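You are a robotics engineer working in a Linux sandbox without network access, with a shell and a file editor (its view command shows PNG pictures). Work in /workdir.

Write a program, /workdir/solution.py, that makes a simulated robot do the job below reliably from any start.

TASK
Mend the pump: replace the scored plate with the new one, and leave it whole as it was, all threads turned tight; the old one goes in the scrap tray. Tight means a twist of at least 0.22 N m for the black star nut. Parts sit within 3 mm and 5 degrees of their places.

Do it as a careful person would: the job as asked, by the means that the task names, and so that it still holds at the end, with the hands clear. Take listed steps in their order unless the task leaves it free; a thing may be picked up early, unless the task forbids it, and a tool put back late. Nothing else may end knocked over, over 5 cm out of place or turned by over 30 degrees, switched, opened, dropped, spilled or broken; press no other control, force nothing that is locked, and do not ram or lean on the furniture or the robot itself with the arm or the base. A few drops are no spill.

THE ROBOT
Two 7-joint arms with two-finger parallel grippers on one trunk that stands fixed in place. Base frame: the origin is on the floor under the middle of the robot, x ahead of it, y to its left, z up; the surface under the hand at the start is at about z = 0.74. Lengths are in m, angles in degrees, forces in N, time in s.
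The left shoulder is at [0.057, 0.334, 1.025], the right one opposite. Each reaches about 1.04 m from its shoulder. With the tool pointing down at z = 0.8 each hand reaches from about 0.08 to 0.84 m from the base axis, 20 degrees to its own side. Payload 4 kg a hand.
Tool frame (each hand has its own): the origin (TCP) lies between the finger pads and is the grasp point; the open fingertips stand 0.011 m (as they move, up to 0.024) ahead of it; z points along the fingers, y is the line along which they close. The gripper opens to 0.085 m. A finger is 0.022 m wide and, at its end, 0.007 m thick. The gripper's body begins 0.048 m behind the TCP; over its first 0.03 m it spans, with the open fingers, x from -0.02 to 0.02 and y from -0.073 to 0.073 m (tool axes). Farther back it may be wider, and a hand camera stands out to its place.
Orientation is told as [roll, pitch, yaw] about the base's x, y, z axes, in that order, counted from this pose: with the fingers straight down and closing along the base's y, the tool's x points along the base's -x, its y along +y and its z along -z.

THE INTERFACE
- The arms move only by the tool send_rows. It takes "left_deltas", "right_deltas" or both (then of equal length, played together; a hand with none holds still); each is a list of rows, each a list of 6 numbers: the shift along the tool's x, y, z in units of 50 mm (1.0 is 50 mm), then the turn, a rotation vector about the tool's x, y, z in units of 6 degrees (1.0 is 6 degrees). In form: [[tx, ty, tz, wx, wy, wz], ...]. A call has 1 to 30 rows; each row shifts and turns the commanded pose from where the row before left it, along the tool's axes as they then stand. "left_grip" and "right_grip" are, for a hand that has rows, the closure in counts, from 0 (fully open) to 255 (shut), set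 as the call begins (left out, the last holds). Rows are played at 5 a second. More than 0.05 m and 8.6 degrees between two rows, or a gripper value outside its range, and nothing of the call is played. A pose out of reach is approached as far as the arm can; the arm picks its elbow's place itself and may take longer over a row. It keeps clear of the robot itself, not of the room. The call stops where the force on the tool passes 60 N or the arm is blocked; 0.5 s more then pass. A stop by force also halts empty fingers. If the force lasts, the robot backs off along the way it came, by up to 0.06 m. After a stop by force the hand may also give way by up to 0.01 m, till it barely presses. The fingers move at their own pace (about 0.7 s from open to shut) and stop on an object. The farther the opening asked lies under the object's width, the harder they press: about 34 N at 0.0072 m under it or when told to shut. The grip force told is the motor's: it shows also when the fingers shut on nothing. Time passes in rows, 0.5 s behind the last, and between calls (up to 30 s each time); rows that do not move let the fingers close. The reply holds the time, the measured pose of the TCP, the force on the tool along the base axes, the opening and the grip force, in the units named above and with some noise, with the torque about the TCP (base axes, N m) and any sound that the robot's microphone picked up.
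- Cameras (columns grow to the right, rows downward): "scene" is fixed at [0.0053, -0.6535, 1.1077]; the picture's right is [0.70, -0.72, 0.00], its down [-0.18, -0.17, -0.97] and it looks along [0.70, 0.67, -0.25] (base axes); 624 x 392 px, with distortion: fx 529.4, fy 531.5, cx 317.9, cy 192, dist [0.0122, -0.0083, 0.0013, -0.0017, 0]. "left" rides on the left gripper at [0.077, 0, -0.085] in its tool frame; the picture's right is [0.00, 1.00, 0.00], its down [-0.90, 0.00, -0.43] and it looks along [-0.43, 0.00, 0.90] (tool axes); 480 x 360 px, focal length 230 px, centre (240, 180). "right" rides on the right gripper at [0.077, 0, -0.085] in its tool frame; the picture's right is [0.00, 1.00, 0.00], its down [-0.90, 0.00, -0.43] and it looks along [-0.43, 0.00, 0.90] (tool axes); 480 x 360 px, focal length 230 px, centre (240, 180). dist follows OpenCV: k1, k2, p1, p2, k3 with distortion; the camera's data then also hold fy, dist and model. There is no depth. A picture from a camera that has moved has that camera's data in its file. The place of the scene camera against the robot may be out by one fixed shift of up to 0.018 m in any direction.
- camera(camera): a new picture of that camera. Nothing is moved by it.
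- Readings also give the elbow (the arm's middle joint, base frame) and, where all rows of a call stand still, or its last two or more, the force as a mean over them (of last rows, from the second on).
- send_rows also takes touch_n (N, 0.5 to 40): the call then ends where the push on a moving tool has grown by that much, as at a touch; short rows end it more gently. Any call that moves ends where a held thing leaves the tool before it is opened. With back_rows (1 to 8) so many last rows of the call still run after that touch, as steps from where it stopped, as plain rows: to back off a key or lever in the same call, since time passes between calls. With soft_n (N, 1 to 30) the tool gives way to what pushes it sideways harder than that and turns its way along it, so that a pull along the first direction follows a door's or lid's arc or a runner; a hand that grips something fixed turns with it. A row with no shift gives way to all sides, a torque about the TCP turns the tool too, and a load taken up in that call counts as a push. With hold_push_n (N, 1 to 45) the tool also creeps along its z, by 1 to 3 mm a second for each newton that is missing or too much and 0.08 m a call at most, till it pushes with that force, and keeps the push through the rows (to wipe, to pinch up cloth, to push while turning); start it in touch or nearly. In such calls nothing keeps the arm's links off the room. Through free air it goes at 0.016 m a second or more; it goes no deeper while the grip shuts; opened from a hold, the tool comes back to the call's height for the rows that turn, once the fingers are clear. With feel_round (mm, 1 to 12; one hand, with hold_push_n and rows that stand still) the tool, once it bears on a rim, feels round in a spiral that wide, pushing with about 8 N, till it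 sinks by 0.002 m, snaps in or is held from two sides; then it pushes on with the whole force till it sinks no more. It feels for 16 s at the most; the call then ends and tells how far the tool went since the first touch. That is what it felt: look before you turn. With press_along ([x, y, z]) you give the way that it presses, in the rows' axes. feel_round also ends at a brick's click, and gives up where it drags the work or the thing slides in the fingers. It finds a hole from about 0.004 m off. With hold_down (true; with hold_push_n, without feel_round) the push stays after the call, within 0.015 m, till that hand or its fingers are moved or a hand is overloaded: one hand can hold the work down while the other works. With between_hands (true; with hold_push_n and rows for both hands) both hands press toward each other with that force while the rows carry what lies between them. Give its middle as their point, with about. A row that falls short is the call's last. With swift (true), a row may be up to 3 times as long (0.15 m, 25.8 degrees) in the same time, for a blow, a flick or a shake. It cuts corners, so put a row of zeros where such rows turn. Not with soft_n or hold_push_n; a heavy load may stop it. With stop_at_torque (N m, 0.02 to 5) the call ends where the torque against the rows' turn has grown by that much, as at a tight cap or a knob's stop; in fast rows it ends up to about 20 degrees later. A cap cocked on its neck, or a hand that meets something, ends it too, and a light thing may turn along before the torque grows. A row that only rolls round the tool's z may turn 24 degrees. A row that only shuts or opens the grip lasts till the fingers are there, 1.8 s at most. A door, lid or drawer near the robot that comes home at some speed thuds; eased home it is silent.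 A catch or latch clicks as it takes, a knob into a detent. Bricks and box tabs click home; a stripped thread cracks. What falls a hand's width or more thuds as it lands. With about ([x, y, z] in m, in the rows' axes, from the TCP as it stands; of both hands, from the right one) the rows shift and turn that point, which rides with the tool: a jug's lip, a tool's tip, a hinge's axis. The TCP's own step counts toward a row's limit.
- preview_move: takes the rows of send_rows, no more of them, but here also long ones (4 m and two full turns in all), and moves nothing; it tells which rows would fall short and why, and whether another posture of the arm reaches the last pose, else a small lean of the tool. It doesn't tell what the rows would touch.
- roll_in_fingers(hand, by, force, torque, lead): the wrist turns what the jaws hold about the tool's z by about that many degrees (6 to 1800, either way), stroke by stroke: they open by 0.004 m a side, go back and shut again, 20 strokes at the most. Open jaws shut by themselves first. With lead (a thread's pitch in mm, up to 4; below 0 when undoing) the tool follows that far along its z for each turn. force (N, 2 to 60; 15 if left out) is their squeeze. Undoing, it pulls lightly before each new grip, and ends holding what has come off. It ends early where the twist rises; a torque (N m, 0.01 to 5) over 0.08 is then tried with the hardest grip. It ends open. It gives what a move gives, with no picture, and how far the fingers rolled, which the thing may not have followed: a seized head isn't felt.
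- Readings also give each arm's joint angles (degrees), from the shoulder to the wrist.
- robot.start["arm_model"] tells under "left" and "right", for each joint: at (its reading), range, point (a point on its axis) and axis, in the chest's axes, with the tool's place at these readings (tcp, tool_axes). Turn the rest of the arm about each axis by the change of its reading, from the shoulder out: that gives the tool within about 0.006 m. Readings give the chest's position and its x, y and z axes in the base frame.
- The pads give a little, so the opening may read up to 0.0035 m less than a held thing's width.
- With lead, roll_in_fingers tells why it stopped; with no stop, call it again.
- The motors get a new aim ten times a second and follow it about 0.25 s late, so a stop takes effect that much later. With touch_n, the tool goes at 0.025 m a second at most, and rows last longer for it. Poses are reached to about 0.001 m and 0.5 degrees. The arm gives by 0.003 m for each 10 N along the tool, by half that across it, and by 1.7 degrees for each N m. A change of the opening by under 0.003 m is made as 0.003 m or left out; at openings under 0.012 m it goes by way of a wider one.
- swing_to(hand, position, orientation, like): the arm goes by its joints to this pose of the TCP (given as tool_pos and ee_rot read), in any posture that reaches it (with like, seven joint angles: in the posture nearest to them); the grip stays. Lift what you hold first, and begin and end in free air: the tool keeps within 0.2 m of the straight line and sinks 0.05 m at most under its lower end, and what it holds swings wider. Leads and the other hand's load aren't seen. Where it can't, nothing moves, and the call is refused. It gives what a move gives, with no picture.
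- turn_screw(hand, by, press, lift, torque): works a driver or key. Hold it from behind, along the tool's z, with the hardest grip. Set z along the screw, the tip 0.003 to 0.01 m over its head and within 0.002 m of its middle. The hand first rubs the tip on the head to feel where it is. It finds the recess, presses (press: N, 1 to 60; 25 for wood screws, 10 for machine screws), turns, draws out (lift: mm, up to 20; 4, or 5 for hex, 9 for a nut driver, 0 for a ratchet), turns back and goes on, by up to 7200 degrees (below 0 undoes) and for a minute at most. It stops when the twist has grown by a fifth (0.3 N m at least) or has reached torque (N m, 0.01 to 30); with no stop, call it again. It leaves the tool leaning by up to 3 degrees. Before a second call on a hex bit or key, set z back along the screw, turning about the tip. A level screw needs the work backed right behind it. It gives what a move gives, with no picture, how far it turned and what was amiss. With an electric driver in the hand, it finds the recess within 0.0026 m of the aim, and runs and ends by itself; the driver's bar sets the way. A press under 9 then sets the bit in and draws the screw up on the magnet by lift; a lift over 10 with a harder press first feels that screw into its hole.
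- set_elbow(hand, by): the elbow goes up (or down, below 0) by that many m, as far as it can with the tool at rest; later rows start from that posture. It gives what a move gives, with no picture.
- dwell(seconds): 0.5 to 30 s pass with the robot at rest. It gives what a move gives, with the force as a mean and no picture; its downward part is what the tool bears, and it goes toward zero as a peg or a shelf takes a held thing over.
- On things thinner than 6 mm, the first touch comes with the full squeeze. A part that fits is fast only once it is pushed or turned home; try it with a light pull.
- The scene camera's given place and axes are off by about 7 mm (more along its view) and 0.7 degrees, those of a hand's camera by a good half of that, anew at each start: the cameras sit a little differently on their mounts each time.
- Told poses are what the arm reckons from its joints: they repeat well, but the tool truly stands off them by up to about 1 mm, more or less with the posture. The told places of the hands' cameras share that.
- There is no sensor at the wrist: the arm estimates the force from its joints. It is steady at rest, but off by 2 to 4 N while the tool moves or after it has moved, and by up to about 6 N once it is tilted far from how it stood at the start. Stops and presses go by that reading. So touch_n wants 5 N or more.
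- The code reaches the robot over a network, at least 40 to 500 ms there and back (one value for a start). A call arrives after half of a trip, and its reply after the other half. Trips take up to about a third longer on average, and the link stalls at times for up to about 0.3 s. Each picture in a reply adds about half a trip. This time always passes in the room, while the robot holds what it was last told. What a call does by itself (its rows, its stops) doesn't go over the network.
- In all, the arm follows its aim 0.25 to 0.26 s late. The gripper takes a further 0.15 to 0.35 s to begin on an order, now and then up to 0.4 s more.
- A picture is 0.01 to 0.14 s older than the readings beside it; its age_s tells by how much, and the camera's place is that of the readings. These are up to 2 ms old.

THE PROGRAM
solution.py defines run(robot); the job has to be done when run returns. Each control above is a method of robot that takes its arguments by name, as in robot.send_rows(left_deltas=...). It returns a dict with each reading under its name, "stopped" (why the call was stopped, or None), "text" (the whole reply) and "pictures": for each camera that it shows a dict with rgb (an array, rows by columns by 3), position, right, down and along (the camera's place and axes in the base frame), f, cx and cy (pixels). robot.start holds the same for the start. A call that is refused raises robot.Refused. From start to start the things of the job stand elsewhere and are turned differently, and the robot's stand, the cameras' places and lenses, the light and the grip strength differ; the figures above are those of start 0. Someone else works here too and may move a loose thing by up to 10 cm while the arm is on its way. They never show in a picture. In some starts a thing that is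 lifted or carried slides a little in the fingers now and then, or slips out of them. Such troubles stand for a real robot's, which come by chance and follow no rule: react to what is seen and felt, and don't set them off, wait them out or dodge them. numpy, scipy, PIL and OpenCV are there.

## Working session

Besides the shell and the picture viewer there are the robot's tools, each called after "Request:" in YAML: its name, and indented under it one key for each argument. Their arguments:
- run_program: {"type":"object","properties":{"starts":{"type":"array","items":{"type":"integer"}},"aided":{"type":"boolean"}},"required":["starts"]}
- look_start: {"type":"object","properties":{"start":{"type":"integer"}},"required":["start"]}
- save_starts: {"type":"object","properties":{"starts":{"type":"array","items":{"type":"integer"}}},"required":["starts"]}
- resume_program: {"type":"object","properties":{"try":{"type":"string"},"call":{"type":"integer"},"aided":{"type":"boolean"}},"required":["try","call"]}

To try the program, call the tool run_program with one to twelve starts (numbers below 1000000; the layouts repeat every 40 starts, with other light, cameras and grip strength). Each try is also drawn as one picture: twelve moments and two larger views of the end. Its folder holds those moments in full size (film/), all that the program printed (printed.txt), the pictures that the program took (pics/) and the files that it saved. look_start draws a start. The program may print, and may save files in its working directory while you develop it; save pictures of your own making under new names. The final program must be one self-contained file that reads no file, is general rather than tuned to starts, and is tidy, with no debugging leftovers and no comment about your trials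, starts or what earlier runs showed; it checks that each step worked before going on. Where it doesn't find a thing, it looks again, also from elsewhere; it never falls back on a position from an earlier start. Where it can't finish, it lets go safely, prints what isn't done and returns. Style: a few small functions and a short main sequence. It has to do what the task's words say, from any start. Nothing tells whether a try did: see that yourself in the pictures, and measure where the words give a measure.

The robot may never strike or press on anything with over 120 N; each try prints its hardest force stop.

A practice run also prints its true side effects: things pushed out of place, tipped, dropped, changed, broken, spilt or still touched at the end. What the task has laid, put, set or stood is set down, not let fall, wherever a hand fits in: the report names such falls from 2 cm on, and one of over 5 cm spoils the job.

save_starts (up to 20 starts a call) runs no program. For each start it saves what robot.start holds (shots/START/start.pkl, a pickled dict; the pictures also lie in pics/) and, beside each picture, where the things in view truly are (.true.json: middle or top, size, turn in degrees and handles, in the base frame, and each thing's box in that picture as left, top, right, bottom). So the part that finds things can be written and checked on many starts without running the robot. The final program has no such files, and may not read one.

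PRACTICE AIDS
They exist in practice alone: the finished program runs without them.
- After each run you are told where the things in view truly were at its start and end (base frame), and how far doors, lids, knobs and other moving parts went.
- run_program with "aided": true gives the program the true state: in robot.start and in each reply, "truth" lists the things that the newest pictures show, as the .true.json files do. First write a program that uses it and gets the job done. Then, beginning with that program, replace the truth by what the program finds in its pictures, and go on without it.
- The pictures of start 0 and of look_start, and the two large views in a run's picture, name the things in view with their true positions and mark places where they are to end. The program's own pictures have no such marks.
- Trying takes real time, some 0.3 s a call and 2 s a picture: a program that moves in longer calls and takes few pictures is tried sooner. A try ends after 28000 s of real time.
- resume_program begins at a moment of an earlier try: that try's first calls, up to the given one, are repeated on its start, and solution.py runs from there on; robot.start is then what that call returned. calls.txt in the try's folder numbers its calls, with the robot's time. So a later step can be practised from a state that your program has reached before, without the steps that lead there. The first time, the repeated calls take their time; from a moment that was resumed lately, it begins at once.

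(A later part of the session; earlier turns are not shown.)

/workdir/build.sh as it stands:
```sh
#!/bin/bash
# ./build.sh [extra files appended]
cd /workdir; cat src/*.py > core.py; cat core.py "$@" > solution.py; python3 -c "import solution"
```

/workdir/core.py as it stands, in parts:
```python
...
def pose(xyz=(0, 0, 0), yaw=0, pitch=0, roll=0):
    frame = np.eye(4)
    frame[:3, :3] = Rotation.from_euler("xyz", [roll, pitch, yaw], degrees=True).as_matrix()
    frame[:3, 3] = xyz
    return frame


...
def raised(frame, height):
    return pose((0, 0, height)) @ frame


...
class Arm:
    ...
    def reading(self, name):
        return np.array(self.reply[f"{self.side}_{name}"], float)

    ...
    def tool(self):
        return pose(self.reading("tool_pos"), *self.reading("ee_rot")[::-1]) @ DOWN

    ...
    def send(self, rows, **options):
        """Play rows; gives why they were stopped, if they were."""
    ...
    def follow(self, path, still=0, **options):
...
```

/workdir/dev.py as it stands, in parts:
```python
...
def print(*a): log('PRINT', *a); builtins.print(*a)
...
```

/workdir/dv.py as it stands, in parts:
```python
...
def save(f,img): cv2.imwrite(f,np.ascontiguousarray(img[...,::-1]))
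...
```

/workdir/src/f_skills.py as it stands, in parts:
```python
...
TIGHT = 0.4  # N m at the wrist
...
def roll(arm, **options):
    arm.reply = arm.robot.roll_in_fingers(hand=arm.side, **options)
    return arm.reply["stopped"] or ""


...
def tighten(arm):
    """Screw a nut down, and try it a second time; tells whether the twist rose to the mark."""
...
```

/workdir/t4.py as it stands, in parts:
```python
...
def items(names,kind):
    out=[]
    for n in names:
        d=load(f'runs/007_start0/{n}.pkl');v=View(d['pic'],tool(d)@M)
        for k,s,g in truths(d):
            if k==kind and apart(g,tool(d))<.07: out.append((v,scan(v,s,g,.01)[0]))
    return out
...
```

View /workdir/v/m2023.png

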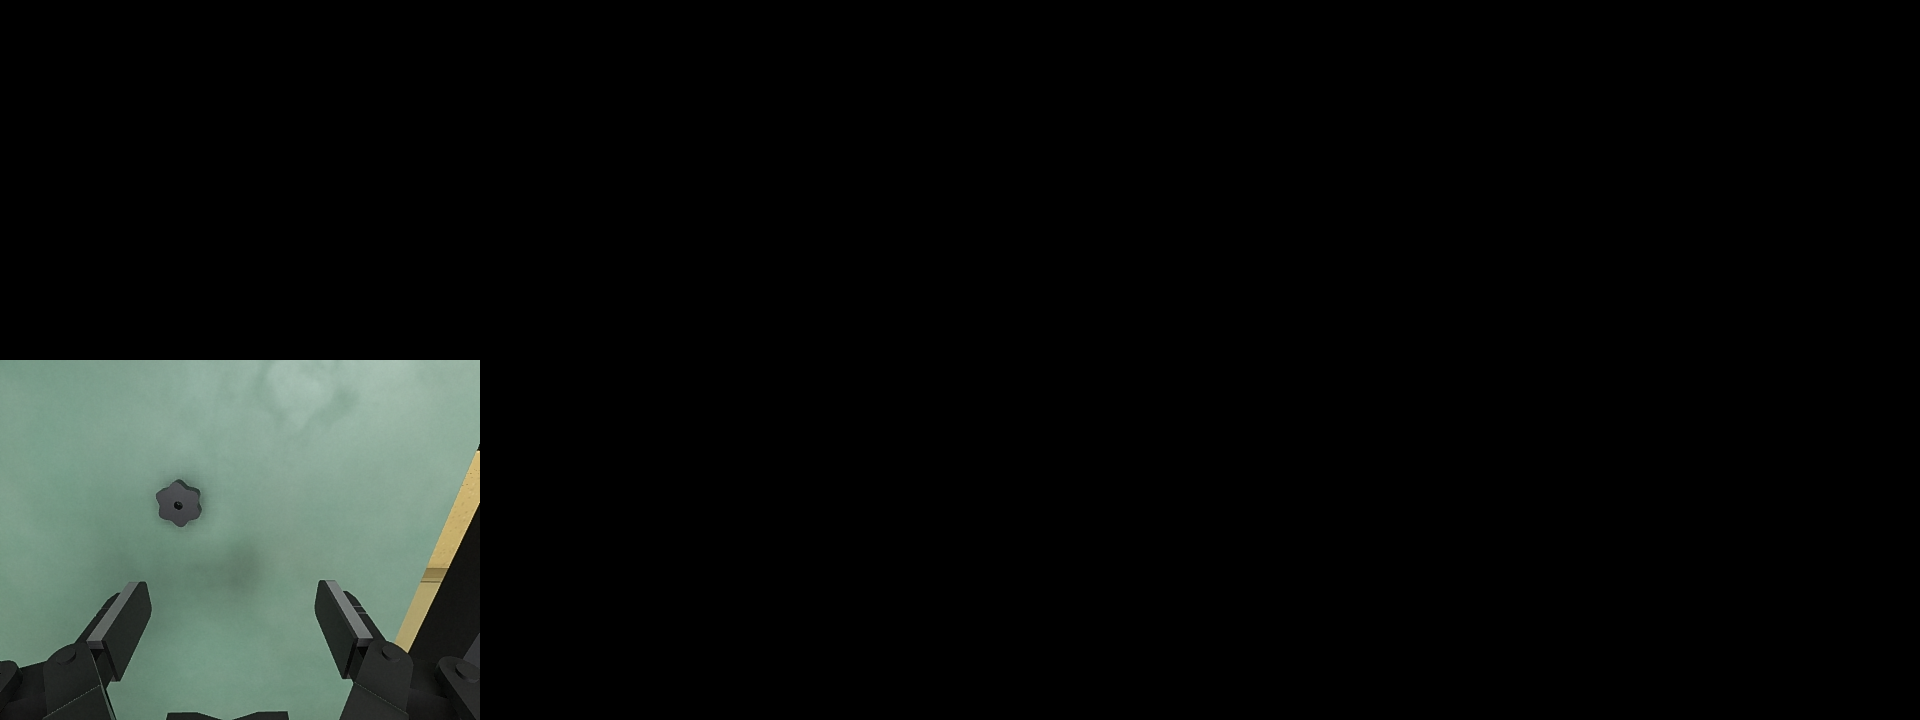

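```bash
cd /workdir && python3 - <<'E'
from PIL import Image
import glob
names=['519','536','539','543','546','566','581','584']
ims=[Image.open(f'runs/034_start2023/pics/{n}_left.png').convert('RGB') for n in names]
W=Image.new('RGB',(480*4,720))
for i,im in enumerate(ims): W.paste(im,((i%4)*480,(i//4)*360))
W.save('v/m2023.png')
E
cat runs/034_start2023/pics/539_left.json; cat runs/034_start2023/pics/584_left.json
```

```text
{"position": [0.649, -0.0445, 1.0046], "right": [-0.8688, 0.4948, -0.017], "down": [0.4387, 0.7853, 0.437], "along": [0.2295, 0.3722, -0.8993], "f": 230.4, "cx": 240.0, "cy": 180.0, "age_s": 0.021}{"position": [0.6497, -0.0441, 1.0055], "right": [-0.8674, 0.4973, -0.0163], "down": [0.4435, 0.7877, 0.4277], "along": [0.2255, 0.3638, -0.9038], "f": 230.4, "cx": 240.0, "cy": 180.0, "age_s": 0.034}
```

View /workdir/v/m2023.png

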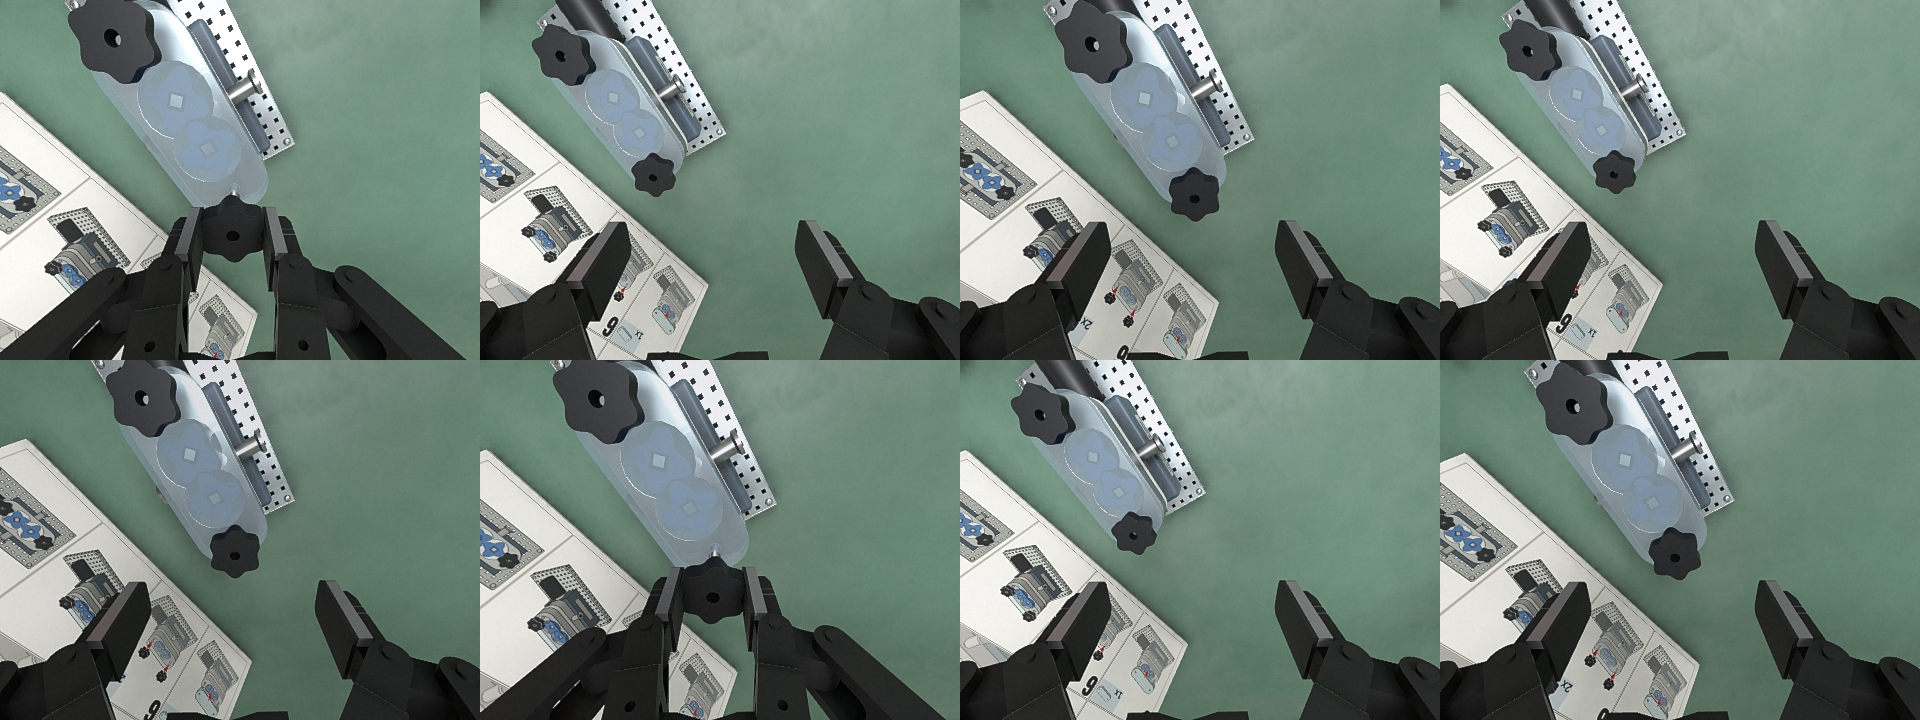

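```bash
cd /workdir && cp solution.py old/solution_run034.py && cat > solution.py <<'E'
import numpy as np
def run(robot):
    r = robot.start
    def show(r):
        print(r['clock'], r['left_tool_pos'], r['left_ee_rot'], 'F', r['left_wrist_force'], 'T', r['left_wrist_torque'], 'gap', r['left_finger_gap'], 'q', r['left_joint angles'], 'el', r['left_elbow'])
        print('   ', {k: v for k, v in r.items() if not k.startswith(('left', 'right', 'chest', 'text', 'truth', 'pictures', 'clock', 'arm_model')) and v})
    show(r)
    for i in range(6):
        r = robot.roll_in_fingers(hand='left', by=1800, lead=1, force=20, torque=0.4)
        show(r)
        robot.camera(camera='left'); robot.camera(camera='scene')
E
```

```text
(no output)
```

Request:
resume_program:
  try: "034_start2023"
  call: 485

```text
start 2023: the program ran to its end; ended at 1525 s after 18 calls; force stops 1, the hardest at 60 N; side effects: none; picture: runs/035_start2023/film.png
truly, at the start (base frame, m): new plate middle [0.645, 0.247, 0.745], turned 170.0 degrees; blue rotor middle [0.69, -0.013, 0.834], turned -90.0 degrees; blue rotor middle [0.69, -0.047, 0.834], turned -45.0 degrees; steel rotor housing middle [0.69, -0.03, 0.834], turned -90.0 degrees; clear pump cover middle [0.69, -0.03, 0.849], turned -90.0 degrees; black star nut middle [0.69, 0.02, 0.863], turned -90.0 degrees; black star nut middle [0.69, -0.08, 0.863], turned -90.0 degrees; scored plate middle [0.69, -0.03, 0.82], turned -90.0 degrees; pump scrap top [0.761, -0.296, 0.744], turned -70.0 degrees; scrap tray middle [0.761, -0.296, 0.755], turned -70.0 degrees
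truly, at the end (base frame, m): new plate middle [0.691, -0.03, 0.82], turned -90.0 degrees; blue rotor middle [0.69, -0.013, 0.834], turned -90.0 degrees; blue rotor middle [0.69, -0.046, 0.834], turned -45.0 degrees; steel rotor housing middle [0.69, -0.029, 0.834], turned -90.0 degrees; clear pump cover middle [0.69, -0.03, 0.849], turned -90.0 degrees; black star nut middle [0.69, 0.02, 0.865], turned 35.0 degrees; black star nut middle [0.69, -0.08, 0.863], turned -144.0 degrees; scored plate middle [0.763, -0.296, 0.749], turned -70.0 degrees; pump scrap top [0.761, -0.296, 0.744], turned -70.0 degrees; batter pump leaflet middle [0.923, 0.081, 0.873], turned -82.0 degrees; scrap tray middle [0.761, -0.296, 0.755], turned -70.0 degrees
1346.1 [0.6898, 0.02, 0.8875] [0.0, 0.1, 57.2] F [0.3, -0.5, -4.0] T [0.04, 0.26, 0.02] gap 0.0324 q [24.9, 67.6, -7.5, 20.7, 6.8, 91.9, 95.3] el [0.4148, 0.171, 1.1859]
    {'stopped': "stopped in row 2 (left hand): the force on the tool changed by as much as was asked; the commanded pose now lies on the row's line, as far along as the tool got", 'stops so far': '1, the hardest at 60 N', 'stopped in row 2 (left hand)': "the force on the tool changed by as much as was asked; the commanded pose now lies on the row's line, as far along as the tool got"}
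1409.1 [0.6898, 0.0202, 0.8949] [-0.5, 0.4, -2.4] F [2.3, -1.4, 2.0] T [0.3, 0.42, 0.0] gap 0.048 q [24.0, 68.3, -13.2, 18.4, 11.6, 94.0, 154.3] el [0.419, 0.176, 1.1821]
    {'stops so far': '1, the hardest at 60 N', 'fingers rolled': 780.0, 'strokes': 5}
1470.6 [0.6905, 0.0193, 0.8948] [-0.3, 0.7, -2.4] F [0.3, -2.1, 0.5] T [0.35, 0.07, 0.01] gap 0.0484 q [24.4, 69.6, -12.9, 15.3, 11.6, 96.0, 154.6] el [0.4209, 0.172, 1.1731]
    {'stops so far': '1, the hardest at 60 N', 'fingers rolled': 720.0, 'strokes': 5}
1517.0 [0.6927, 0.0211, 0.9001] [1.8, 0.2, 177.9] F [0.6, -1.8, 0.2] T [0.27, 0.15, 0.07] gap 0.0 q [25.3, 66.3, 0.7, 20.8, -2.2, 92.0, -23.0] el [0.4109, 0.17, 1.1939]
    {'stopped': 'the grip shut on nothing', 'stops so far': '1, the hardest at 60 N', 'fingers rolled': 360.0, 'strokes': 3}
1519.6 [0.6927, 0.0211, 0.9001] [1.8, 0.2, 177.9] F [0.7, -1.8, 0.1] T [0.27, 0.16, 0.06] gap 0.0 q [25.3, 66.3, 0.7, 20.8, -2.2, 92.0, -23.0] el [0.4109, 0.17, 1.1939]
    {'stopped': 'the jaws are shut, and hold nothing', 'stops so far': '1, the hardest at 60 N'}
1522.2 [0.6927, 0.0211, 0.9001] [1.8, 0.2, 177.9] F [0.6, -1.8, 0.2] T [0.28, 0.15, 0.07] gap 0.0 q [25.3, 66.3, 0.7, 20.8, -2.2, 92.0, -23.0] el [0.4109, 0.17, 1.1939]
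    {'stopped': 'the jaws are shut, and hold nothing', 'stops so far': '1, the hardest at 60 N'}
1524.8 [0.6927, 0.0211, 0.9001] [1.8, 0.2, 177.9] F [0.6, -1.8, 0.2] T [0.28, 0.15, 0.06] gap 0.0 q [25.3, 66.3, 0.7, 20.8, -2.2, 92.0, -23.0] el [0.4109, 0.17, 1.1939]
    {'stopped': 'the jaws are shut, and hold nothing', 'stops so far': '1, the hardest at 60 N'}
```

```bash
cd /workdir && ./build.sh && cmp solution.py old/solution_run034.py && echo restored
grep -h "roll_in_fingers" runs/0{23,24,26,30,31,32}_*/log.txt | sed -e "s/.*'lead': \(-*1\).*} {/\1 {/" | sed -e "s/[0-9][0-9.]*/N/2g" | cut -c1-150 | sort | uniq -c | sort -rn | head -20
awk '{t=$2; if ($4=="roll_in_fingers") printf "%s:%.0f ", $1, t-p; p=t} END{print ""}' runs/034_start2023/calls.txt
for d in runs/03[34]_*; do echo -n "$d "; awk '{t=$2; if ($4=="roll_in_fingers") printf "%.0f ", t-p; else if (q=="roll_in_fingers") printf "| "; p=t; q=$4} END{print ""}' $d/calls.txt; done; ls runs/035_start2023/pics
```

```text
restored
    174 -1 {'fingers rolled': -N, 'strokes': N}
    142 1 {'fingers rolled': N, 'strokes': N}
    102 -1 {'stopped': 'it has come off its thread and is still held', 'fingers rolled': -N, 'strokes': N}
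     73 1 {'stopped': 'the twist at the wrist rose to the torque asked for', 'fingers rolled': N, 'strokes': N}
      4 1 {'stopped': 'it turns too hard, or the strokes slip, at about N N m', 'fingers rolled': N, 'strokes': N}
      3 -1 {'stopped': 'it turns too hard, or the strokes slip, at about N N m', 'fingers rolled': -N, 'strokes': N}
      1 1 {'stopped': 'the grip shut on nothing', 'heard': 'thud', 'fingers rolled': N, 'strokes': N}
      1 -1 {'stopped': 'the grip shut on nothing', 'fingers rolled': -N, 'strokes': N}
      1 -1 {'stopped': 'the force on the tool passed its limit at N N (the readings are from after the stop); the commanded pose is now the measured one', 'fi
69:66 70:73 71:74 72:20 94:64 95:73 96:72 452:68 453:62 454:56 455:12 486:63 487:61 488:61 489:3 490:2 491:2 514:65 515:53 530:63 531:63 532:70 533:13 
runs/033_start1000 65 73 71 | 65 73 73 | 63 61 69 12 | 64 64 71 13 | 
runs/033_start1001 67 74 70 | 66 74 70 | 62 63 70 13 | 62 61 68 13 | 
runs/033_start1002 64 74 69 | 65 74 71 | 64 62 69 12 | 63 60 69 12 | 
runs/033_start1003 64 74 70 | 75 74 70 | 61 62 68 16 | 63 62 69 12 | 
runs/033_start1004 66 74 72 20 | 65 73 71 | 68 62 56 13 | 62 61 70 13 | 
runs/033_start1005 63 75 71 | 66 72 70 | 64 62 69 13 | 64 63 70 12 | 
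runs/033_start1006 64 73 70 | 65 73 70 | 65 63 68 12 | 63 62 71 12 | 
runs/033_start1007 65 74 73 19 | 64 74 70 | 67 60 55 13 | 64 61 71 13 | 
runs/033_start1008 65 73 71 | 66 73 71 | 62 63 69 12 | 62 60 70 12 | 
runs/033_start1009 74 73 71 | 65 73 70 | 67 61 54 12 | 62 61 68 12 | 
runs/033_start1010 64 74 71 | 65 72 72 | 63 63 69 12 | 63 62 69 12 | 
runs/033_start1011 64 74 70 | 64 74 70 | 34 8 2 2 2 2 | 65 62 69 13 | 63 62 70 13 | 
runs/034_start2012 67 72 73 20 | 65 73 71 | 67 61 63 13 | 64 62 70 12 | 
runs/034_start2013 65 74 72 19 | 65 72 71 | 67 60 64 12 | 64 60 69 14 | 
runs/034_start2014 66 74 73 20 | 65 74 72 | 69 62 55 12 | 63 62 70 13 | 
runs/034_start2015 65 72 73 | 64 72 71 | 63 62 70 14 | 65 62 70 13 | 
runs/034_start2016 66 74 72 20 | 65 74 71 | 67 61 55 13 | 64 62 80 12 | 
runs/034_start2017 66 74 71 | 65 72 70 | 63 63 69 13 | 65 62 70 14 | 
runs/034_start2018 64 73 70 | 65 73 72 | 63 63 69 12 | 62 62 68 12 | 
runs/034_start2019 64 74 70 | 66 72 72 | 62 63 69 13 | 64 63 69 14 | 
runs/034_start2020 65 74 71 | 66 72 71 | 62 61 69 12 | 62 62 71 12 | 
runs/034_start2021 65 74 71 | 65 72 71 | 61 62 69 12 | 64 63 78 12 | 
runs/034_start2022 64 72 71 | 64 74 71 | 63 60 69 12 | 64 62 70 13 | 
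runs/034_start2023 66 73 74 20 | 64 73 72 | 68 62 56 12 | 63 61 61 3 2 2 | 65 53 | 63 63 70 13 | 
527_left.json
527_left.png
528_scene.json
528_scene.png
530_left.json
530_left.png
531_scene.json
531_scene.png
533_left.json
533_left.png
534_scene.json
534_scene.png
536_left.json
536_left.png
537_scene.json
537_scene.png
539_left.json
539_left.png
540_scene.json
540_scene.png
542_left.json
542_left.png
543_scene.json
543_scene.pnggrep: runs/030_*/log.txt: No such file or directory
```

```bash
cd /workdir && python3 - <<'E'
from PIL import Image
import glob
W=Image.new('RGB',(480*3,720))
for i,n in enumerate(['527','530','533']):
    W.paste(Image.open(f'runs/035_start2023/pics/{n}_left.png').convert('RGB'),(i*480,0))
for i,n in enumerate(['528','531','534']):
    W.paste(Image.open(f'runs/035_start2023/pics/{n}_scene.png').convert('RGB').crop((100,20,580,380)),(i*480,360))
W.save('v/m2023b.png')
E
grep -n "roll_in" runs/033_start1011/calls.txt | tr '\n' ';'; grep -n "def tighten" -A12 src/*.py; grep -l "shut on nothing" runs/0*/log.txt; grep -h -B3 -A3 "shut on nothing" runs/0{23,24,26,31,32}_*/log.txt | cut -c1-200
```

```text
67:67 174.8 s roll_in_fingers;68:68 248.7 s roll_in_fingers;69:69 318.7 s roll_in_fingers;94:94 434.8 s roll_in_fingers;95:95 508.5 s roll_in_fingers;96:96 578.9 s roll_in_fingers;436:436 1175.0 s roll_in_fingers;437:437 1183.1 s roll_in_fingers;438:438 1185.4 s roll_in_fingers;439:439 1187.8 s roll_in_fingers;440:440 1190.1 s roll_in_fingers;441:441 1192.4 s roll_in_fingers;566:566 1495.2 s roll_in_fingers;567:567 1557.0 s roll_in_fingers;568:568 1626.4 s roll_in_fingers;569:569 1639.3 s roll_in_fingers;622:622 1780.6 s roll_in_fingers;623:623 1842.7 s roll_in_fingers;624:624 1912.6 s roll_in_fingers;625:625 1925.2 s roll_in_fingers;src/f_skills.py:90:def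 tighten(arm):
src/f_skills.py-91-    """Screw a nut down, and try it a second time; tells whether the twist rose to the mark."""
src/f_skills.py-92-    arm.part, reached = None, 0
src/f_skills.py-93-    for _ in range(6):
src/f_skills.py-94-        if reached < 2:
src/f_skills.py-95-            reached += "torque" in roll(arm, by=1800, lead=1, force=20, torque=TIGHT)
src/f_skills.py-96-    arm.back_off(HOVER)
src/f_skills.py-97-    return reached > 0
src/f_skills.py-98-
src/f_skills.py-99-
src/f_skills.py-100-def pick(bench, arm, part, tool, gap):
src/f_skills.py-101-    """Close on a part, undo it if it is a nut on its stud, and lift it clear."""
src/f_skills.py-102-    arm.open_to(gap)
runs/024_start17/log.txt
runs/024_start26/log.txt
[904 c178]     * roll_in_fingers {'hand': 'left', 'by': -1800, 'lead': -1, 'force': 30} {'fingers rolled': -541.0, 'strokes': 5}
[964 c179]     * roll_in_fingers {'hand': 'left', 'by': -1800, 'lead': -1, 'force': 30} {'stopped': 'it turns too hard, or the strokes slip, at about 0.73 N m', 'fingers rolled': -218.0, 'strokes': 6}
[1014 c180]     * roll_in_fingers {'hand': 'left', 'by': -1800, 'lead': -1, 'force': 30} {'stopped': 'it turns too hard, or the strokes slip, at about 0.72 N m', 'fingers rolled': -208.0, 'strokes': 6
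[1068 c181]     * roll_in_fingers {'hand': 'left', 'by': -1800, 'lead': -1, 'force': 30} {'stopped': 'the grip shut on nothing', 'fingers rolled': -204.0, 'strokes': 6}
[1068 c181]   !! pick Failed('a star nut did not come off')
[1068 c181] PRINT Not done: a star nut did not come off.
[1074 c183] END
--
[1598 c647]    * send_rows {'touch_n': 6} {'stopped': "stopped in row 3 (left hand): the force on the tool changed by as much as was asked; the commanded pose now lies on the row's line, as far along 
[1598 c647]  > lower above 11.6 off [ 0.5 -0.1] yaw -0.0 F [-1.3 -0.7  0.2]
[1615 c648]    * send_rows {'hold_push_n': 10, 'feel_round': 2.5} {'the left tool went since the first touch': [0.0028, 0.001, -0.0056]}
[1636 c649]    * roll_in_fingers {'hand': 'left', 'by': 1800, 'lead': 1, 'force': 20, 'torque': 0.4} {'stopped': 'the grip shut on nothing', 'heard': 'thud', 'fingers rolled': 60.0, 'strokes': 1}
[1666 c650]    * roll_in_fingers {'hand': 'left', 'by': 1800, 'lead': 1, 'force': 20, 'torque': 0.4} {'stopped': 'it turns too hard, or the strokes slip, at about 0.26 N m', 'fingers rolled': 197.0, '
[1721 c651]    * roll_in_fingers {'hand': 'left', 'by': 1800, 'lead': 1, 'force': 20, 'torque': 0.4} {'stopped': 'it turns too hard, or the strokes slip, at about 0.27 N m', 'fingers rolled': 347.0, '
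[1750 c652]    * roll_in_fingers {'hand': 'left', 'by': 1800, 'lead': 1, 'force': 20, 'torque': 0.4} {'stopped': 'it turns too hard, or the strokes slip, at about 0.24 N m', 'fingers rolled': 160.0, '
```

View /workdir/v/m2023b.png

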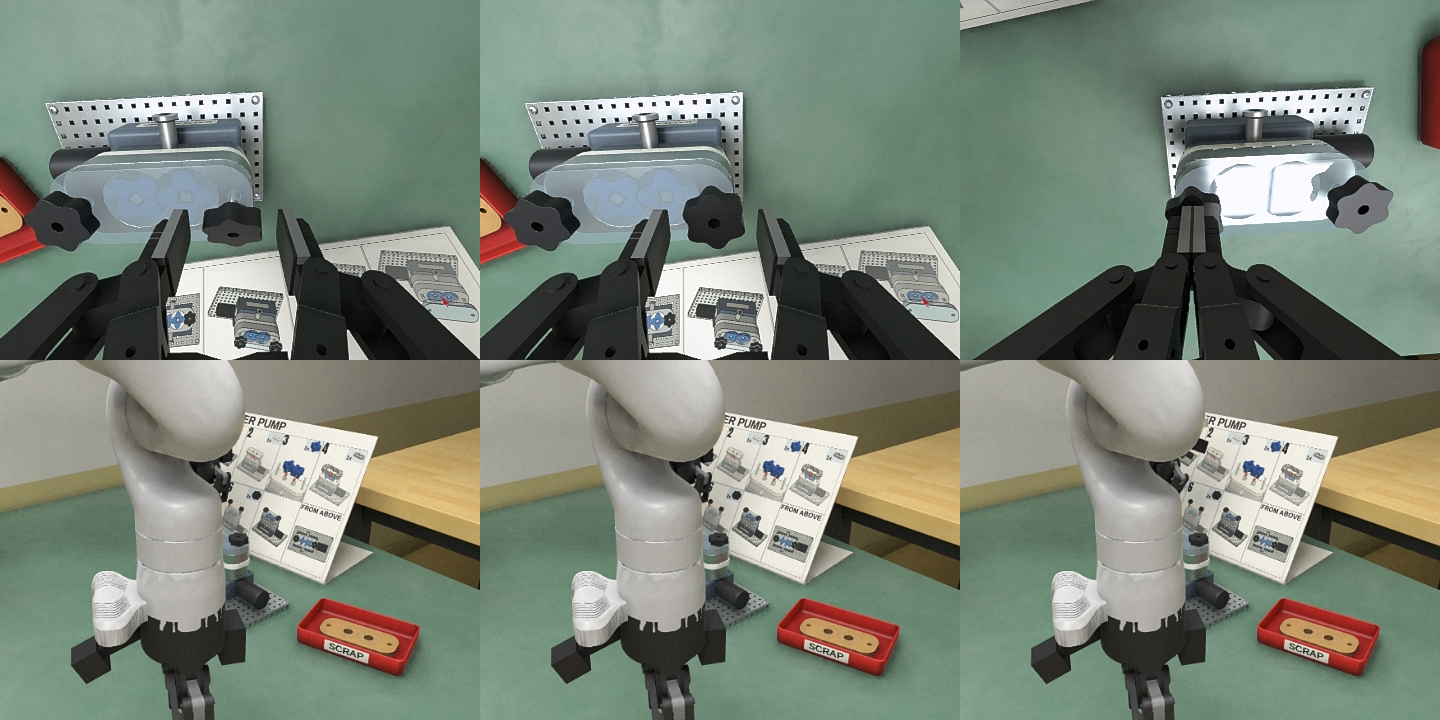

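```bash
cd /workdir
sed -n 425,445p runs/033_start1011/calls.txt | tr '\n' ';'
cat > solution.py <<'E'
import numpy as np
def run(robot):
    r = robot.start
    s = 'left' if r['left_finger_gap'] < 0.04 else 'right'
    def show(r):
        print(s, r['clock'], r[s+'_tool_pos'], r[s+'_ee_rot'], 'F', r[s+'_wrist_force'], 'gap', r[s+'_finger_gap'], 'q', r[s+'_joint angles'])
        print('   ', {k: str(v)[:90] for k, v in r.items() if not k.startswith(('left', 'right', 'chest', 'text', 'truth', 'pictures', 'clock', 'arm_model', 'stopped in')) and v})
    show(r)
    robot.camera(camera=s)
    for i in range(2):
        r = robot.roll_in_fingers(hand=s, by=1800, lead=1, force=20, torque=0.4)
        show(r)
        robot.camera(camera=s)
E
```

```text
425 1124.3 s send_rows;426 1126.4 s send_rows;427 1127.5 s send_rows;428 1129.1 s send_rows;429 1132.9 s send_rows;430 1134.2 s send_rows;431 1134.5 s camera;432 1136.3 s send_rows;433 1137.7 s send_rows;434 1139.2 s send_rows;435 1140.8 s send_rows;436 1175.0 s roll_in_fingers;437 1183.1 s roll_in_fingers;438 1185.4 s roll_in_fingers;439 1187.8 s roll_in_fingers;440 1190.1 s roll_in_fingers;441 1192.4 s roll_in_fingers;442 1194.8 s send_rows;443 1196.4 s send_rows;444 1200.4 s send_rows;445 1201.7 s send_rows;
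```

Request:
resume_program:
  try: "033_start1011"
  call: 435

```text
start 1011: the program ran to its end; ended at 1230 s after 5 calls; force stops 0; side effects: none; picture: runs/036_start1011/film.png
truly, at the start (base frame, m): new plate middle [0.644, 0.202, 0.745], turned -160.0 degrees; blue rotor middle [0.64, 0.037, 0.834], turned -90.0 degrees; blue rotor middle [0.64, 0.003, 0.834], turned -45.0 degrees; steel rotor housing middle [0.64, 0.02, 0.834], turned -90.0 degrees; clear pump cover middle [0.64, 0.02, 0.849], turned -90.0 degrees; black star nut middle [0.64, 0.07, 0.863], turned -90.0 degrees; black star nut middle [0.64, -0.03, 0.863], turned -90.0 degrees; scored plate middle [0.64, 0.02, 0.82], turned -90.0 degrees; pump scrap top [0.793, -0.243, 0.744], turned -99.0 degrees; batter pump leaflet middle [0.866, 0.085, 0.873], turned -90.0 degrees
truly, at the end (base frame, m): new plate middle [0.64, 0.02, 0.82], turned -90.0 degrees; blue rotor middle [0.64, 0.038, 0.834], turned -90.0 degrees; blue rotor middle [0.64, 0.003, 0.834], turned -44.0 degrees; steel rotor housing middle [0.641, 0.021, 0.834], turned -90.0 degrees; clear pump cover middle [0.641, 0.02, 0.849], turned -90.0 degrees; black star nut middle [0.558, 0.084, 0.748], turned 120.0 degrees; black star nut middle [0.219, -0.312, 0.756], turned -104.0 degrees; scored plate middle [0.792, -0.245, 0.749], turned -98.0 degrees; pump scrap top [0.793, -0.243, 0.744], turned -99.0 degrees; batter pump leaflet middle [0.866, 0.085, 0.873], turned -90.0 degrees; scrap tray middle [0.793, -0.243, 0.755], turned -99.0 degrees
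left 1140.8 [0.6393, -0.0316, 0.8837] [-0.2, 2.6, 55.3] F [0.9, -0.5, 2.0] gap 0.032 q [25.7, 63.0, -19.9, 33.7, 15.1, 84.8, 88.3]
    {'stopped': 'stopped in row 4 (left hand): the force on the tool changed by as much as was asked; the c'}
left 1202.9 [0.6401, -0.0254, 0.8885] [-2.4, 0.9, -15.2] F [1.4, -0.1, -0.2] gap 0.0476 q [23.4, 63.6, -28.6, 33.4, 22.9, 86.3, 156.6]
    {'fingers rolled': '790.0', 'strokes': '5'}
left 1229.5 [0.6401, -0.0256, 0.8874] [-0.9, -2.3, -105.0] F [-0.7, -0.1, 0.3] gap 0.0 q [33.9, 61.2, 13.6, 34.8, -14.4, 85.2, -100.9]
    {'stopped': 'the grip shut on nothing'}
```

```bash
cd /workdir && ./build.sh
```

```text
(no output)
```

```bash
cd /workdir && ls runs/036_start1011/pics runs/033_start1011/pics | tr '\n' ' ' | cut -c1-200; python3 - <<'E'
from PIL import Image
import glob
fs=sorted(glob.glob('runs/036_start1011/pics/*_left.png'))
n0=int(fs[0].split('/')[-1][:3])
prev=[f for f in sorted(glob.glob('runs/033_start1011/pics/*_left.png')) if int(f.split('/')[-1][:3])<n0][-2:]
print(prev,fs)
fs=prev+fs
W=Image.new('RGB',(400*len(fs),400))
for i,f in enumerate(fs):
    W.paste(Image.open(f).convert('RGB').crop((140,130,340,330)).resize((400,400),Image.BICUBIC),(i*400,0))
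W.save('v/m1011.png')
E
```

```text
runs/033_start1011/pics: 000_left.json 000_left.png 000_right.json 000_right.png 000_scene.json 000_scene.png 005_left.json 005_left.png 008_left.json 008_left.png 012_left.json 012_left.png 017_right
['runs/033_start1011/pics/458_left.png', 'runs/033_start1011/pics/468_left.png'] ['runs/036_start1011/pics/474_left.png', 'runs/036_start1011/pics/477_left.png', 'runs/036_start1011/pics/479_left.png']
```

View /workdir/v/m1011.png

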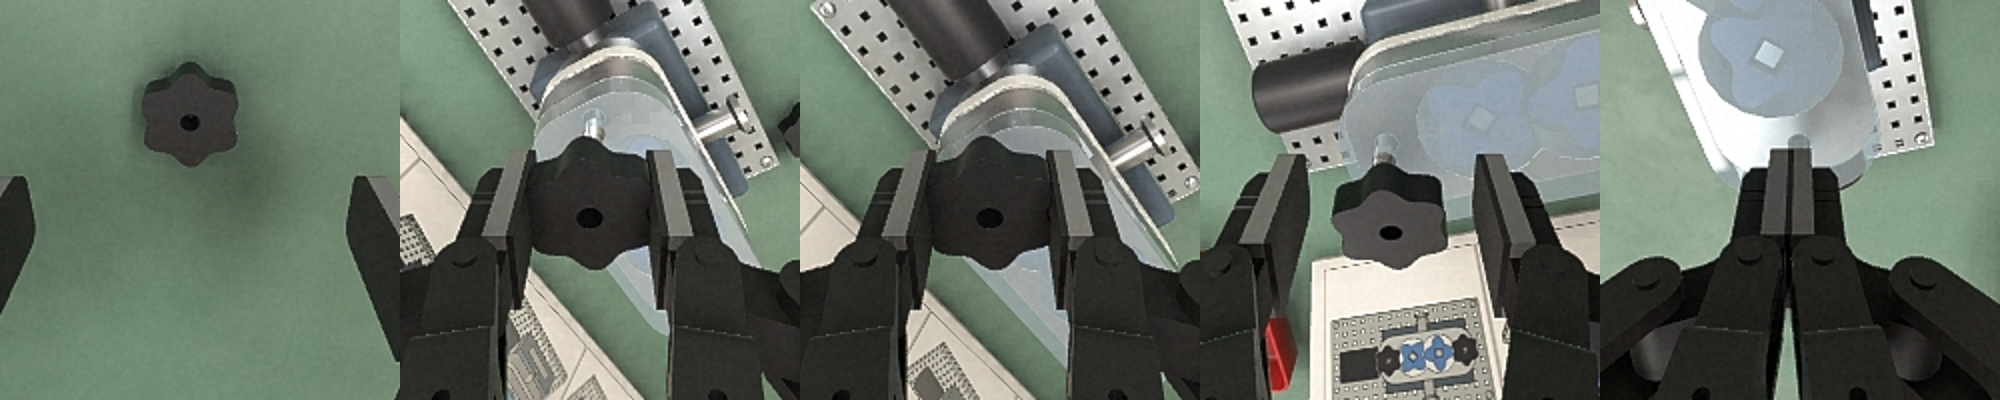

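```bash
cd /workdir
cat > x_thread.py <<'E'


def run(robot):
    np.set_printoptions(suppress=True, precision=1, linewidth=250)
    arm = Arm(robot, 'left')
    def show(tag, pic=True):
        t = ''
        if pic:
            rep = robot.camera(camera='left')
            c = [t for t in rep.get('truth', []) if 'nut' in t['name']]
            if c:
                t = min(c, key=lambda t: norm(np.array(t['centre']) - arm.tool[:3, 3]))
                t = {k: t[k] for k in t if k in ('centre', 'tilt', 'turn', 'yaw')}
        print(tag, arm.reply['clock'], arm.tool[:3, 3] * 1e3, arm.reading('ee_rot'), 'F', arm.reading('wrist_force'), 'T', arm.reading('wrist_torque') * 10, 'gap', round(arm.gap * 1e3, 1), str(arm.reply['stopped'])[:50], t)
    def spin(by, **o):
        t = arm.tool
        c = pose(t[:3, 3])
        arm.follow([c @ pose(yaw=a) @ inv(c) @ t for a in np.linspace(0, by, int(abs(by) / 7) + 2)], **o)
    def pull(tag):
        grip, pulled = arm.tool, raised(arm.tool, 0.006)
        arm.follow([grip, pulled], still=5)
        show(tag)
        arm.follow([pulled, grip], still=2)
    show('start')
    arm.send([[0.0] * 6] * 4, hold_push_n=6); show('press')
    spin(120, hold_push_n=6); show('back')
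    spin(-60, hold_push_n=6); show('on 60')
    spin(-60, hold_push_n=6); show('on 120')
    spin(-55, hold_push_n=6); show('on 175')
    pull('pull'); show('after')
    roll(arm, by=1800, lead=1, force=20, torque=TIGHT); show('roll')
E
./build.sh x_thread.py
```

```text
(no output)
```

Request:
resume_program:
  try: "033_start1011"
  call: 435
  aided: true

```text
start 1011: the program ran to its end; ended at 1182 s after 17 calls; force stops 0; side effects: none; picture: runs/037_start1011/film.png
truly, at the start (base frame, m): new plate middle [0.644, 0.202, 0.745], turned -160.0 degrees; blue rotor middle [0.64, 0.037, 0.834], turned -90.0 degrees; blue rotor middle [0.64, 0.003, 0.834], turned -45.0 degrees; steel rotor housing middle [0.64, 0.02, 0.834], turned -90.0 degrees; clear pump cover middle [0.64, 0.02, 0.849], turned -90.0 degrees; black star nut middle [0.64, 0.07, 0.863], turned -90.0 degrees; black star nut middle [0.64, -0.03, 0.863], turned -90.0 degrees; scored plate middle [0.64, 0.02, 0.82], turned -90.0 degrees; pump scrap top [0.793, -0.243, 0.744], turned -99.0 degrees; batter pump leaflet middle [0.866, 0.085, 0.873], turned -90.0 degrees
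truly, at the end (base frame, m): new plate middle [0.64, 0.02, 0.82], turned -90.0 degrees; blue rotor middle [0.64, 0.038, 0.834], turned -90.0 degrees; blue rotor middle [0.64, 0.003, 0.834], turned -44.0 degrees; steel rotor housing middle [0.641, 0.021, 0.834], turned -90.0 degrees; clear pump cover middle [0.64, 0.021, 0.849], turned -90.0 degrees; black star nut middle [0.537, -0.085, 0.748], turned -100.0 degrees; scored plate middle [0.792, -0.245, 0.749], turned -98.0 degrees; pump scrap top [0.793, -0.243, 0.744], turned -99.0 degrees; batter pump leaflet middle [0.866, 0.085, 0.873], turned -90.0 degrees; scrap tray middle [0.793, -0.243, 0.755], turned -99.0 degrees
start 1140.8 [639.3 -31.6 883.7] [-0.2  2.6 55.3] F [ 0.9 -0.5  2. ] T [0.1 1.  0.9] gap 32.0 stopped in row 4 (left hand): the force on the too {'centre': [0.639, -0.033, 0.872], 'yaw': 91.0, 'tilt': 3}
press 1142.9 [639.5 -31.7 883.7] [-0.3  2.6 55.3] F [-0.1  0.2  5.7] T [0.1 1.2 0.9] gap 32.0 None {'centre': [0.639, -0.033, 0.872], 'yaw': 91.0, 'tilt': 3}
back 1147.8 [639.8 -31.5 883.6] [  0.    2.7 174.9] F [-2.  -0.4  6.3] T [ 1.3 -0.6  0.7] gap 32.0 None {'centre': [0.641, -0.032, 0.872], 'yaw': -149.0, 'tilt': 3}
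on 60 1150.9 [639.1 -32.3 883.9] [ -0.2   2.5 115.3] F [-3.3 -0.4  5.8] T [ 1.  -1.2  1.2] gap 32.0 None {'centre': [0.64, -0.033, 0.872], 'yaw': 151.0, 'tilt': 3}
on 120 1154.0 [639.5 -32.  883.9] [-0.2  2.3 55. ] F [ 0.1 -0.2  6.3] T [ 0.5 -0.1 -0.6] gap 32.0 None {'centre': [0.639, -0.033, 0.872], 'yaw': 91.0, 'tilt': 3}
on 175 1157.0 [639.8 -31.3 883.8] [-0.2  2.6  0.2] F [-1.2 -0.8  5.8] T [ 1.7 -1.1  1. ] gap 32.0 None {'centre': [0.639, -0.031, 0.872], 'yaw': 36.0, 'tilt': 3}
pull 1159.5 [639.9 -31.6 885.1] [-0.1  2.7  0.1] F [-0.5 -2.2 -0.6] T [ 2.2 -1.5  1.1] gap 32.0 None {'centre': [0.639, -0.031, 0.873], 'yaw': 36.0, 'tilt': 3}
after 1161.5 [639.6 -31.6 883.6] [-0.2  2.5  0.2] F [0.6 0.5 4.6] T [-2.  -0.9  0.1] gap 32.0 None {'centre': [0.638, -0.031, 0.872], 'yaw': 36.0, 'tilt': 3}
roll 1180.9 [639.5 -29.9 879.7] [  -0.1   -3.  -179.8] F [-1.   0.   0.8] T [-0.4 -2.1  0.7] gap 5.6 the grip shut on nothing {'centre': [0.537, -0.085, 0.748], 'yaw': -100.0, 'tilt': 0}
```

Request:
resume_program:
  try: "034_start2023"
  call: 485
  aided: true

```text
start 2023: the program ran to its end; ended at 1425 s after 17 calls; force stops 0; side effects: none; picture: runs/038_start2023/film.png
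truly, at the start (base frame, m): new plate middle [0.645, 0.247, 0.745], turned 170.0 degrees; blue rotor middle [0.69, -0.013, 0.834], turned -90.0 degrees; blue rotor middle [0.69, -0.047, 0.834], turned -45.0 degrees; steel rotor housing middle [0.69, -0.03, 0.834], turned -90.0 degrees; clear pump cover middle [0.69, -0.03, 0.849], turned -90.0 degrees; black star nut middle [0.69, 0.02, 0.863], turned -90.0 degrees; black star nut middle [0.69, -0.08, 0.863], turned -90.0 degrees; scored plate middle [0.69, -0.03, 0.82], turned -90.0 degrees; pump scrap top [0.761, -0.296, 0.744], turned -70.0 degrees; scrap tray middle [0.761, -0.296, 0.755], turned -70.0 degrees
truly, at the end (base frame, m): new plate middle [0.691, -0.03, 0.82], turned -90.0 degrees; blue rotor middle [0.69, -0.013, 0.834], turned -90.0 degrees; blue rotor middle [0.69, -0.046, 0.834], turned -45.0 degrees; steel rotor housing middle [0.69, -0.029, 0.834], turned -90.0 degrees; clear pump cover middle [0.69, -0.03, 0.849], turned -90.0 degrees; black star nut middle [0.69, 0.02, 0.866], turned 27.0 degrees; black star nut middle [0.69, -0.08, 0.863], turned -144.0 degrees; scored plate middle [0.763, -0.296, 0.749], turned -70.0 degrees; pump scrap top [0.761, -0.296, 0.744], turned -70.0 degrees; batter pump leaflet middle [0.923, 0.081, 0.873], turned -82.0 degrees; scrap tray middle [0.761, -0.296, 0.755], turned -70.0 degrees
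start 1346.1 [689.8  20.  887.5] [ 0.   0.1 57.2] F [ 0.3 -0.5 -4. ] T [0.4 2.6 0.2] gap 32.4 stopped in row 2 (left hand): the force on the too {'centre': [0.69, 0.02, 0.869], 'yaw': 91.0, 'tilt': 0}
press 1347.8 [690.1  19.9 887.5] [-0.1  0.  57.2] F [ 1.3 -1.5  6.2] T [ 1.9  3.4 -1.1] gap 32.4 None {'centre': [0.69, 0.02, 0.869], 'yaw': 91.0, 'tilt': 0}
back 1352.2 [689.8  19.6 887.6] [  0.3  -0.2 177.1] F [-2.8  0.   4.9] T [ 1.3  0.7 -1.2] gap 32.4 None {'centre': [0.69, 0.02, 0.869], 'yaw': -149.0, 'tilt': 0}
on 60 1355.0 [689.6  19.8 887.4] [  0.   -0.3 117.2] F [-1.3 -0.3  3.7] T [1.4 1.7 0. ] gap 32.4 None {'centre': [0.69, 0.02, 0.869], 'yaw': 151.0, 'tilt': 0}
on 120 1357.8 [689.7  19.8 887.1] [ 0.  -0.3 57.2] F [-0.5 -0.7  4.3] T [ 3.3  2.  -1.7] gap 32.4 None {'centre': [0.69, 0.02, 0.869], 'yaw': 91.0, 'tilt': 0}
on 175 1360.3 [689.7  19.8 887. ] [ 0.  -0.4  2.3] F [-0.6 -0.5  5. ] T [ 3.2  1.2 -0.3] gap 32.4 None {'centre': [0.69, 0.02, 0.869], 'yaw': 36.0, 'tilt': 0}
pull 1362.4 [689.8  19.8 887. ] [ 0.  -0.3  2.3] F [ 0.3 -1.4 -3.5] T [ 2.2  0.  -0.4] gap 32.4 None {'centre': [0.69, 0.02, 0.869], 'yaw': 36.0, 'tilt': 0}
after 1364.0 [689.7  19.8 887. ] [ 0.  -0.4  2.3] F [-1.3 -0.5  3.9] T [ 2.9  1.2 -0.6] gap 32.4 None {'centre': [0.69, 0.02, 0.869], 'yaw': 36.0, 'tilt': 0}
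roll 1425.0 [689.3  20.  885.5] [ 0.1  0.  -7.8] F [ 0.8 -2.  -0.5] T [ 2.8  1.5 -0.5] gap 48.0 None {'centre': [0.69, 0.02, 0.866], 'yaw': 27.0, 'tilt': 0}
```

```bash
cd /workdir && ./build.sh
```

```text
(no output)
```

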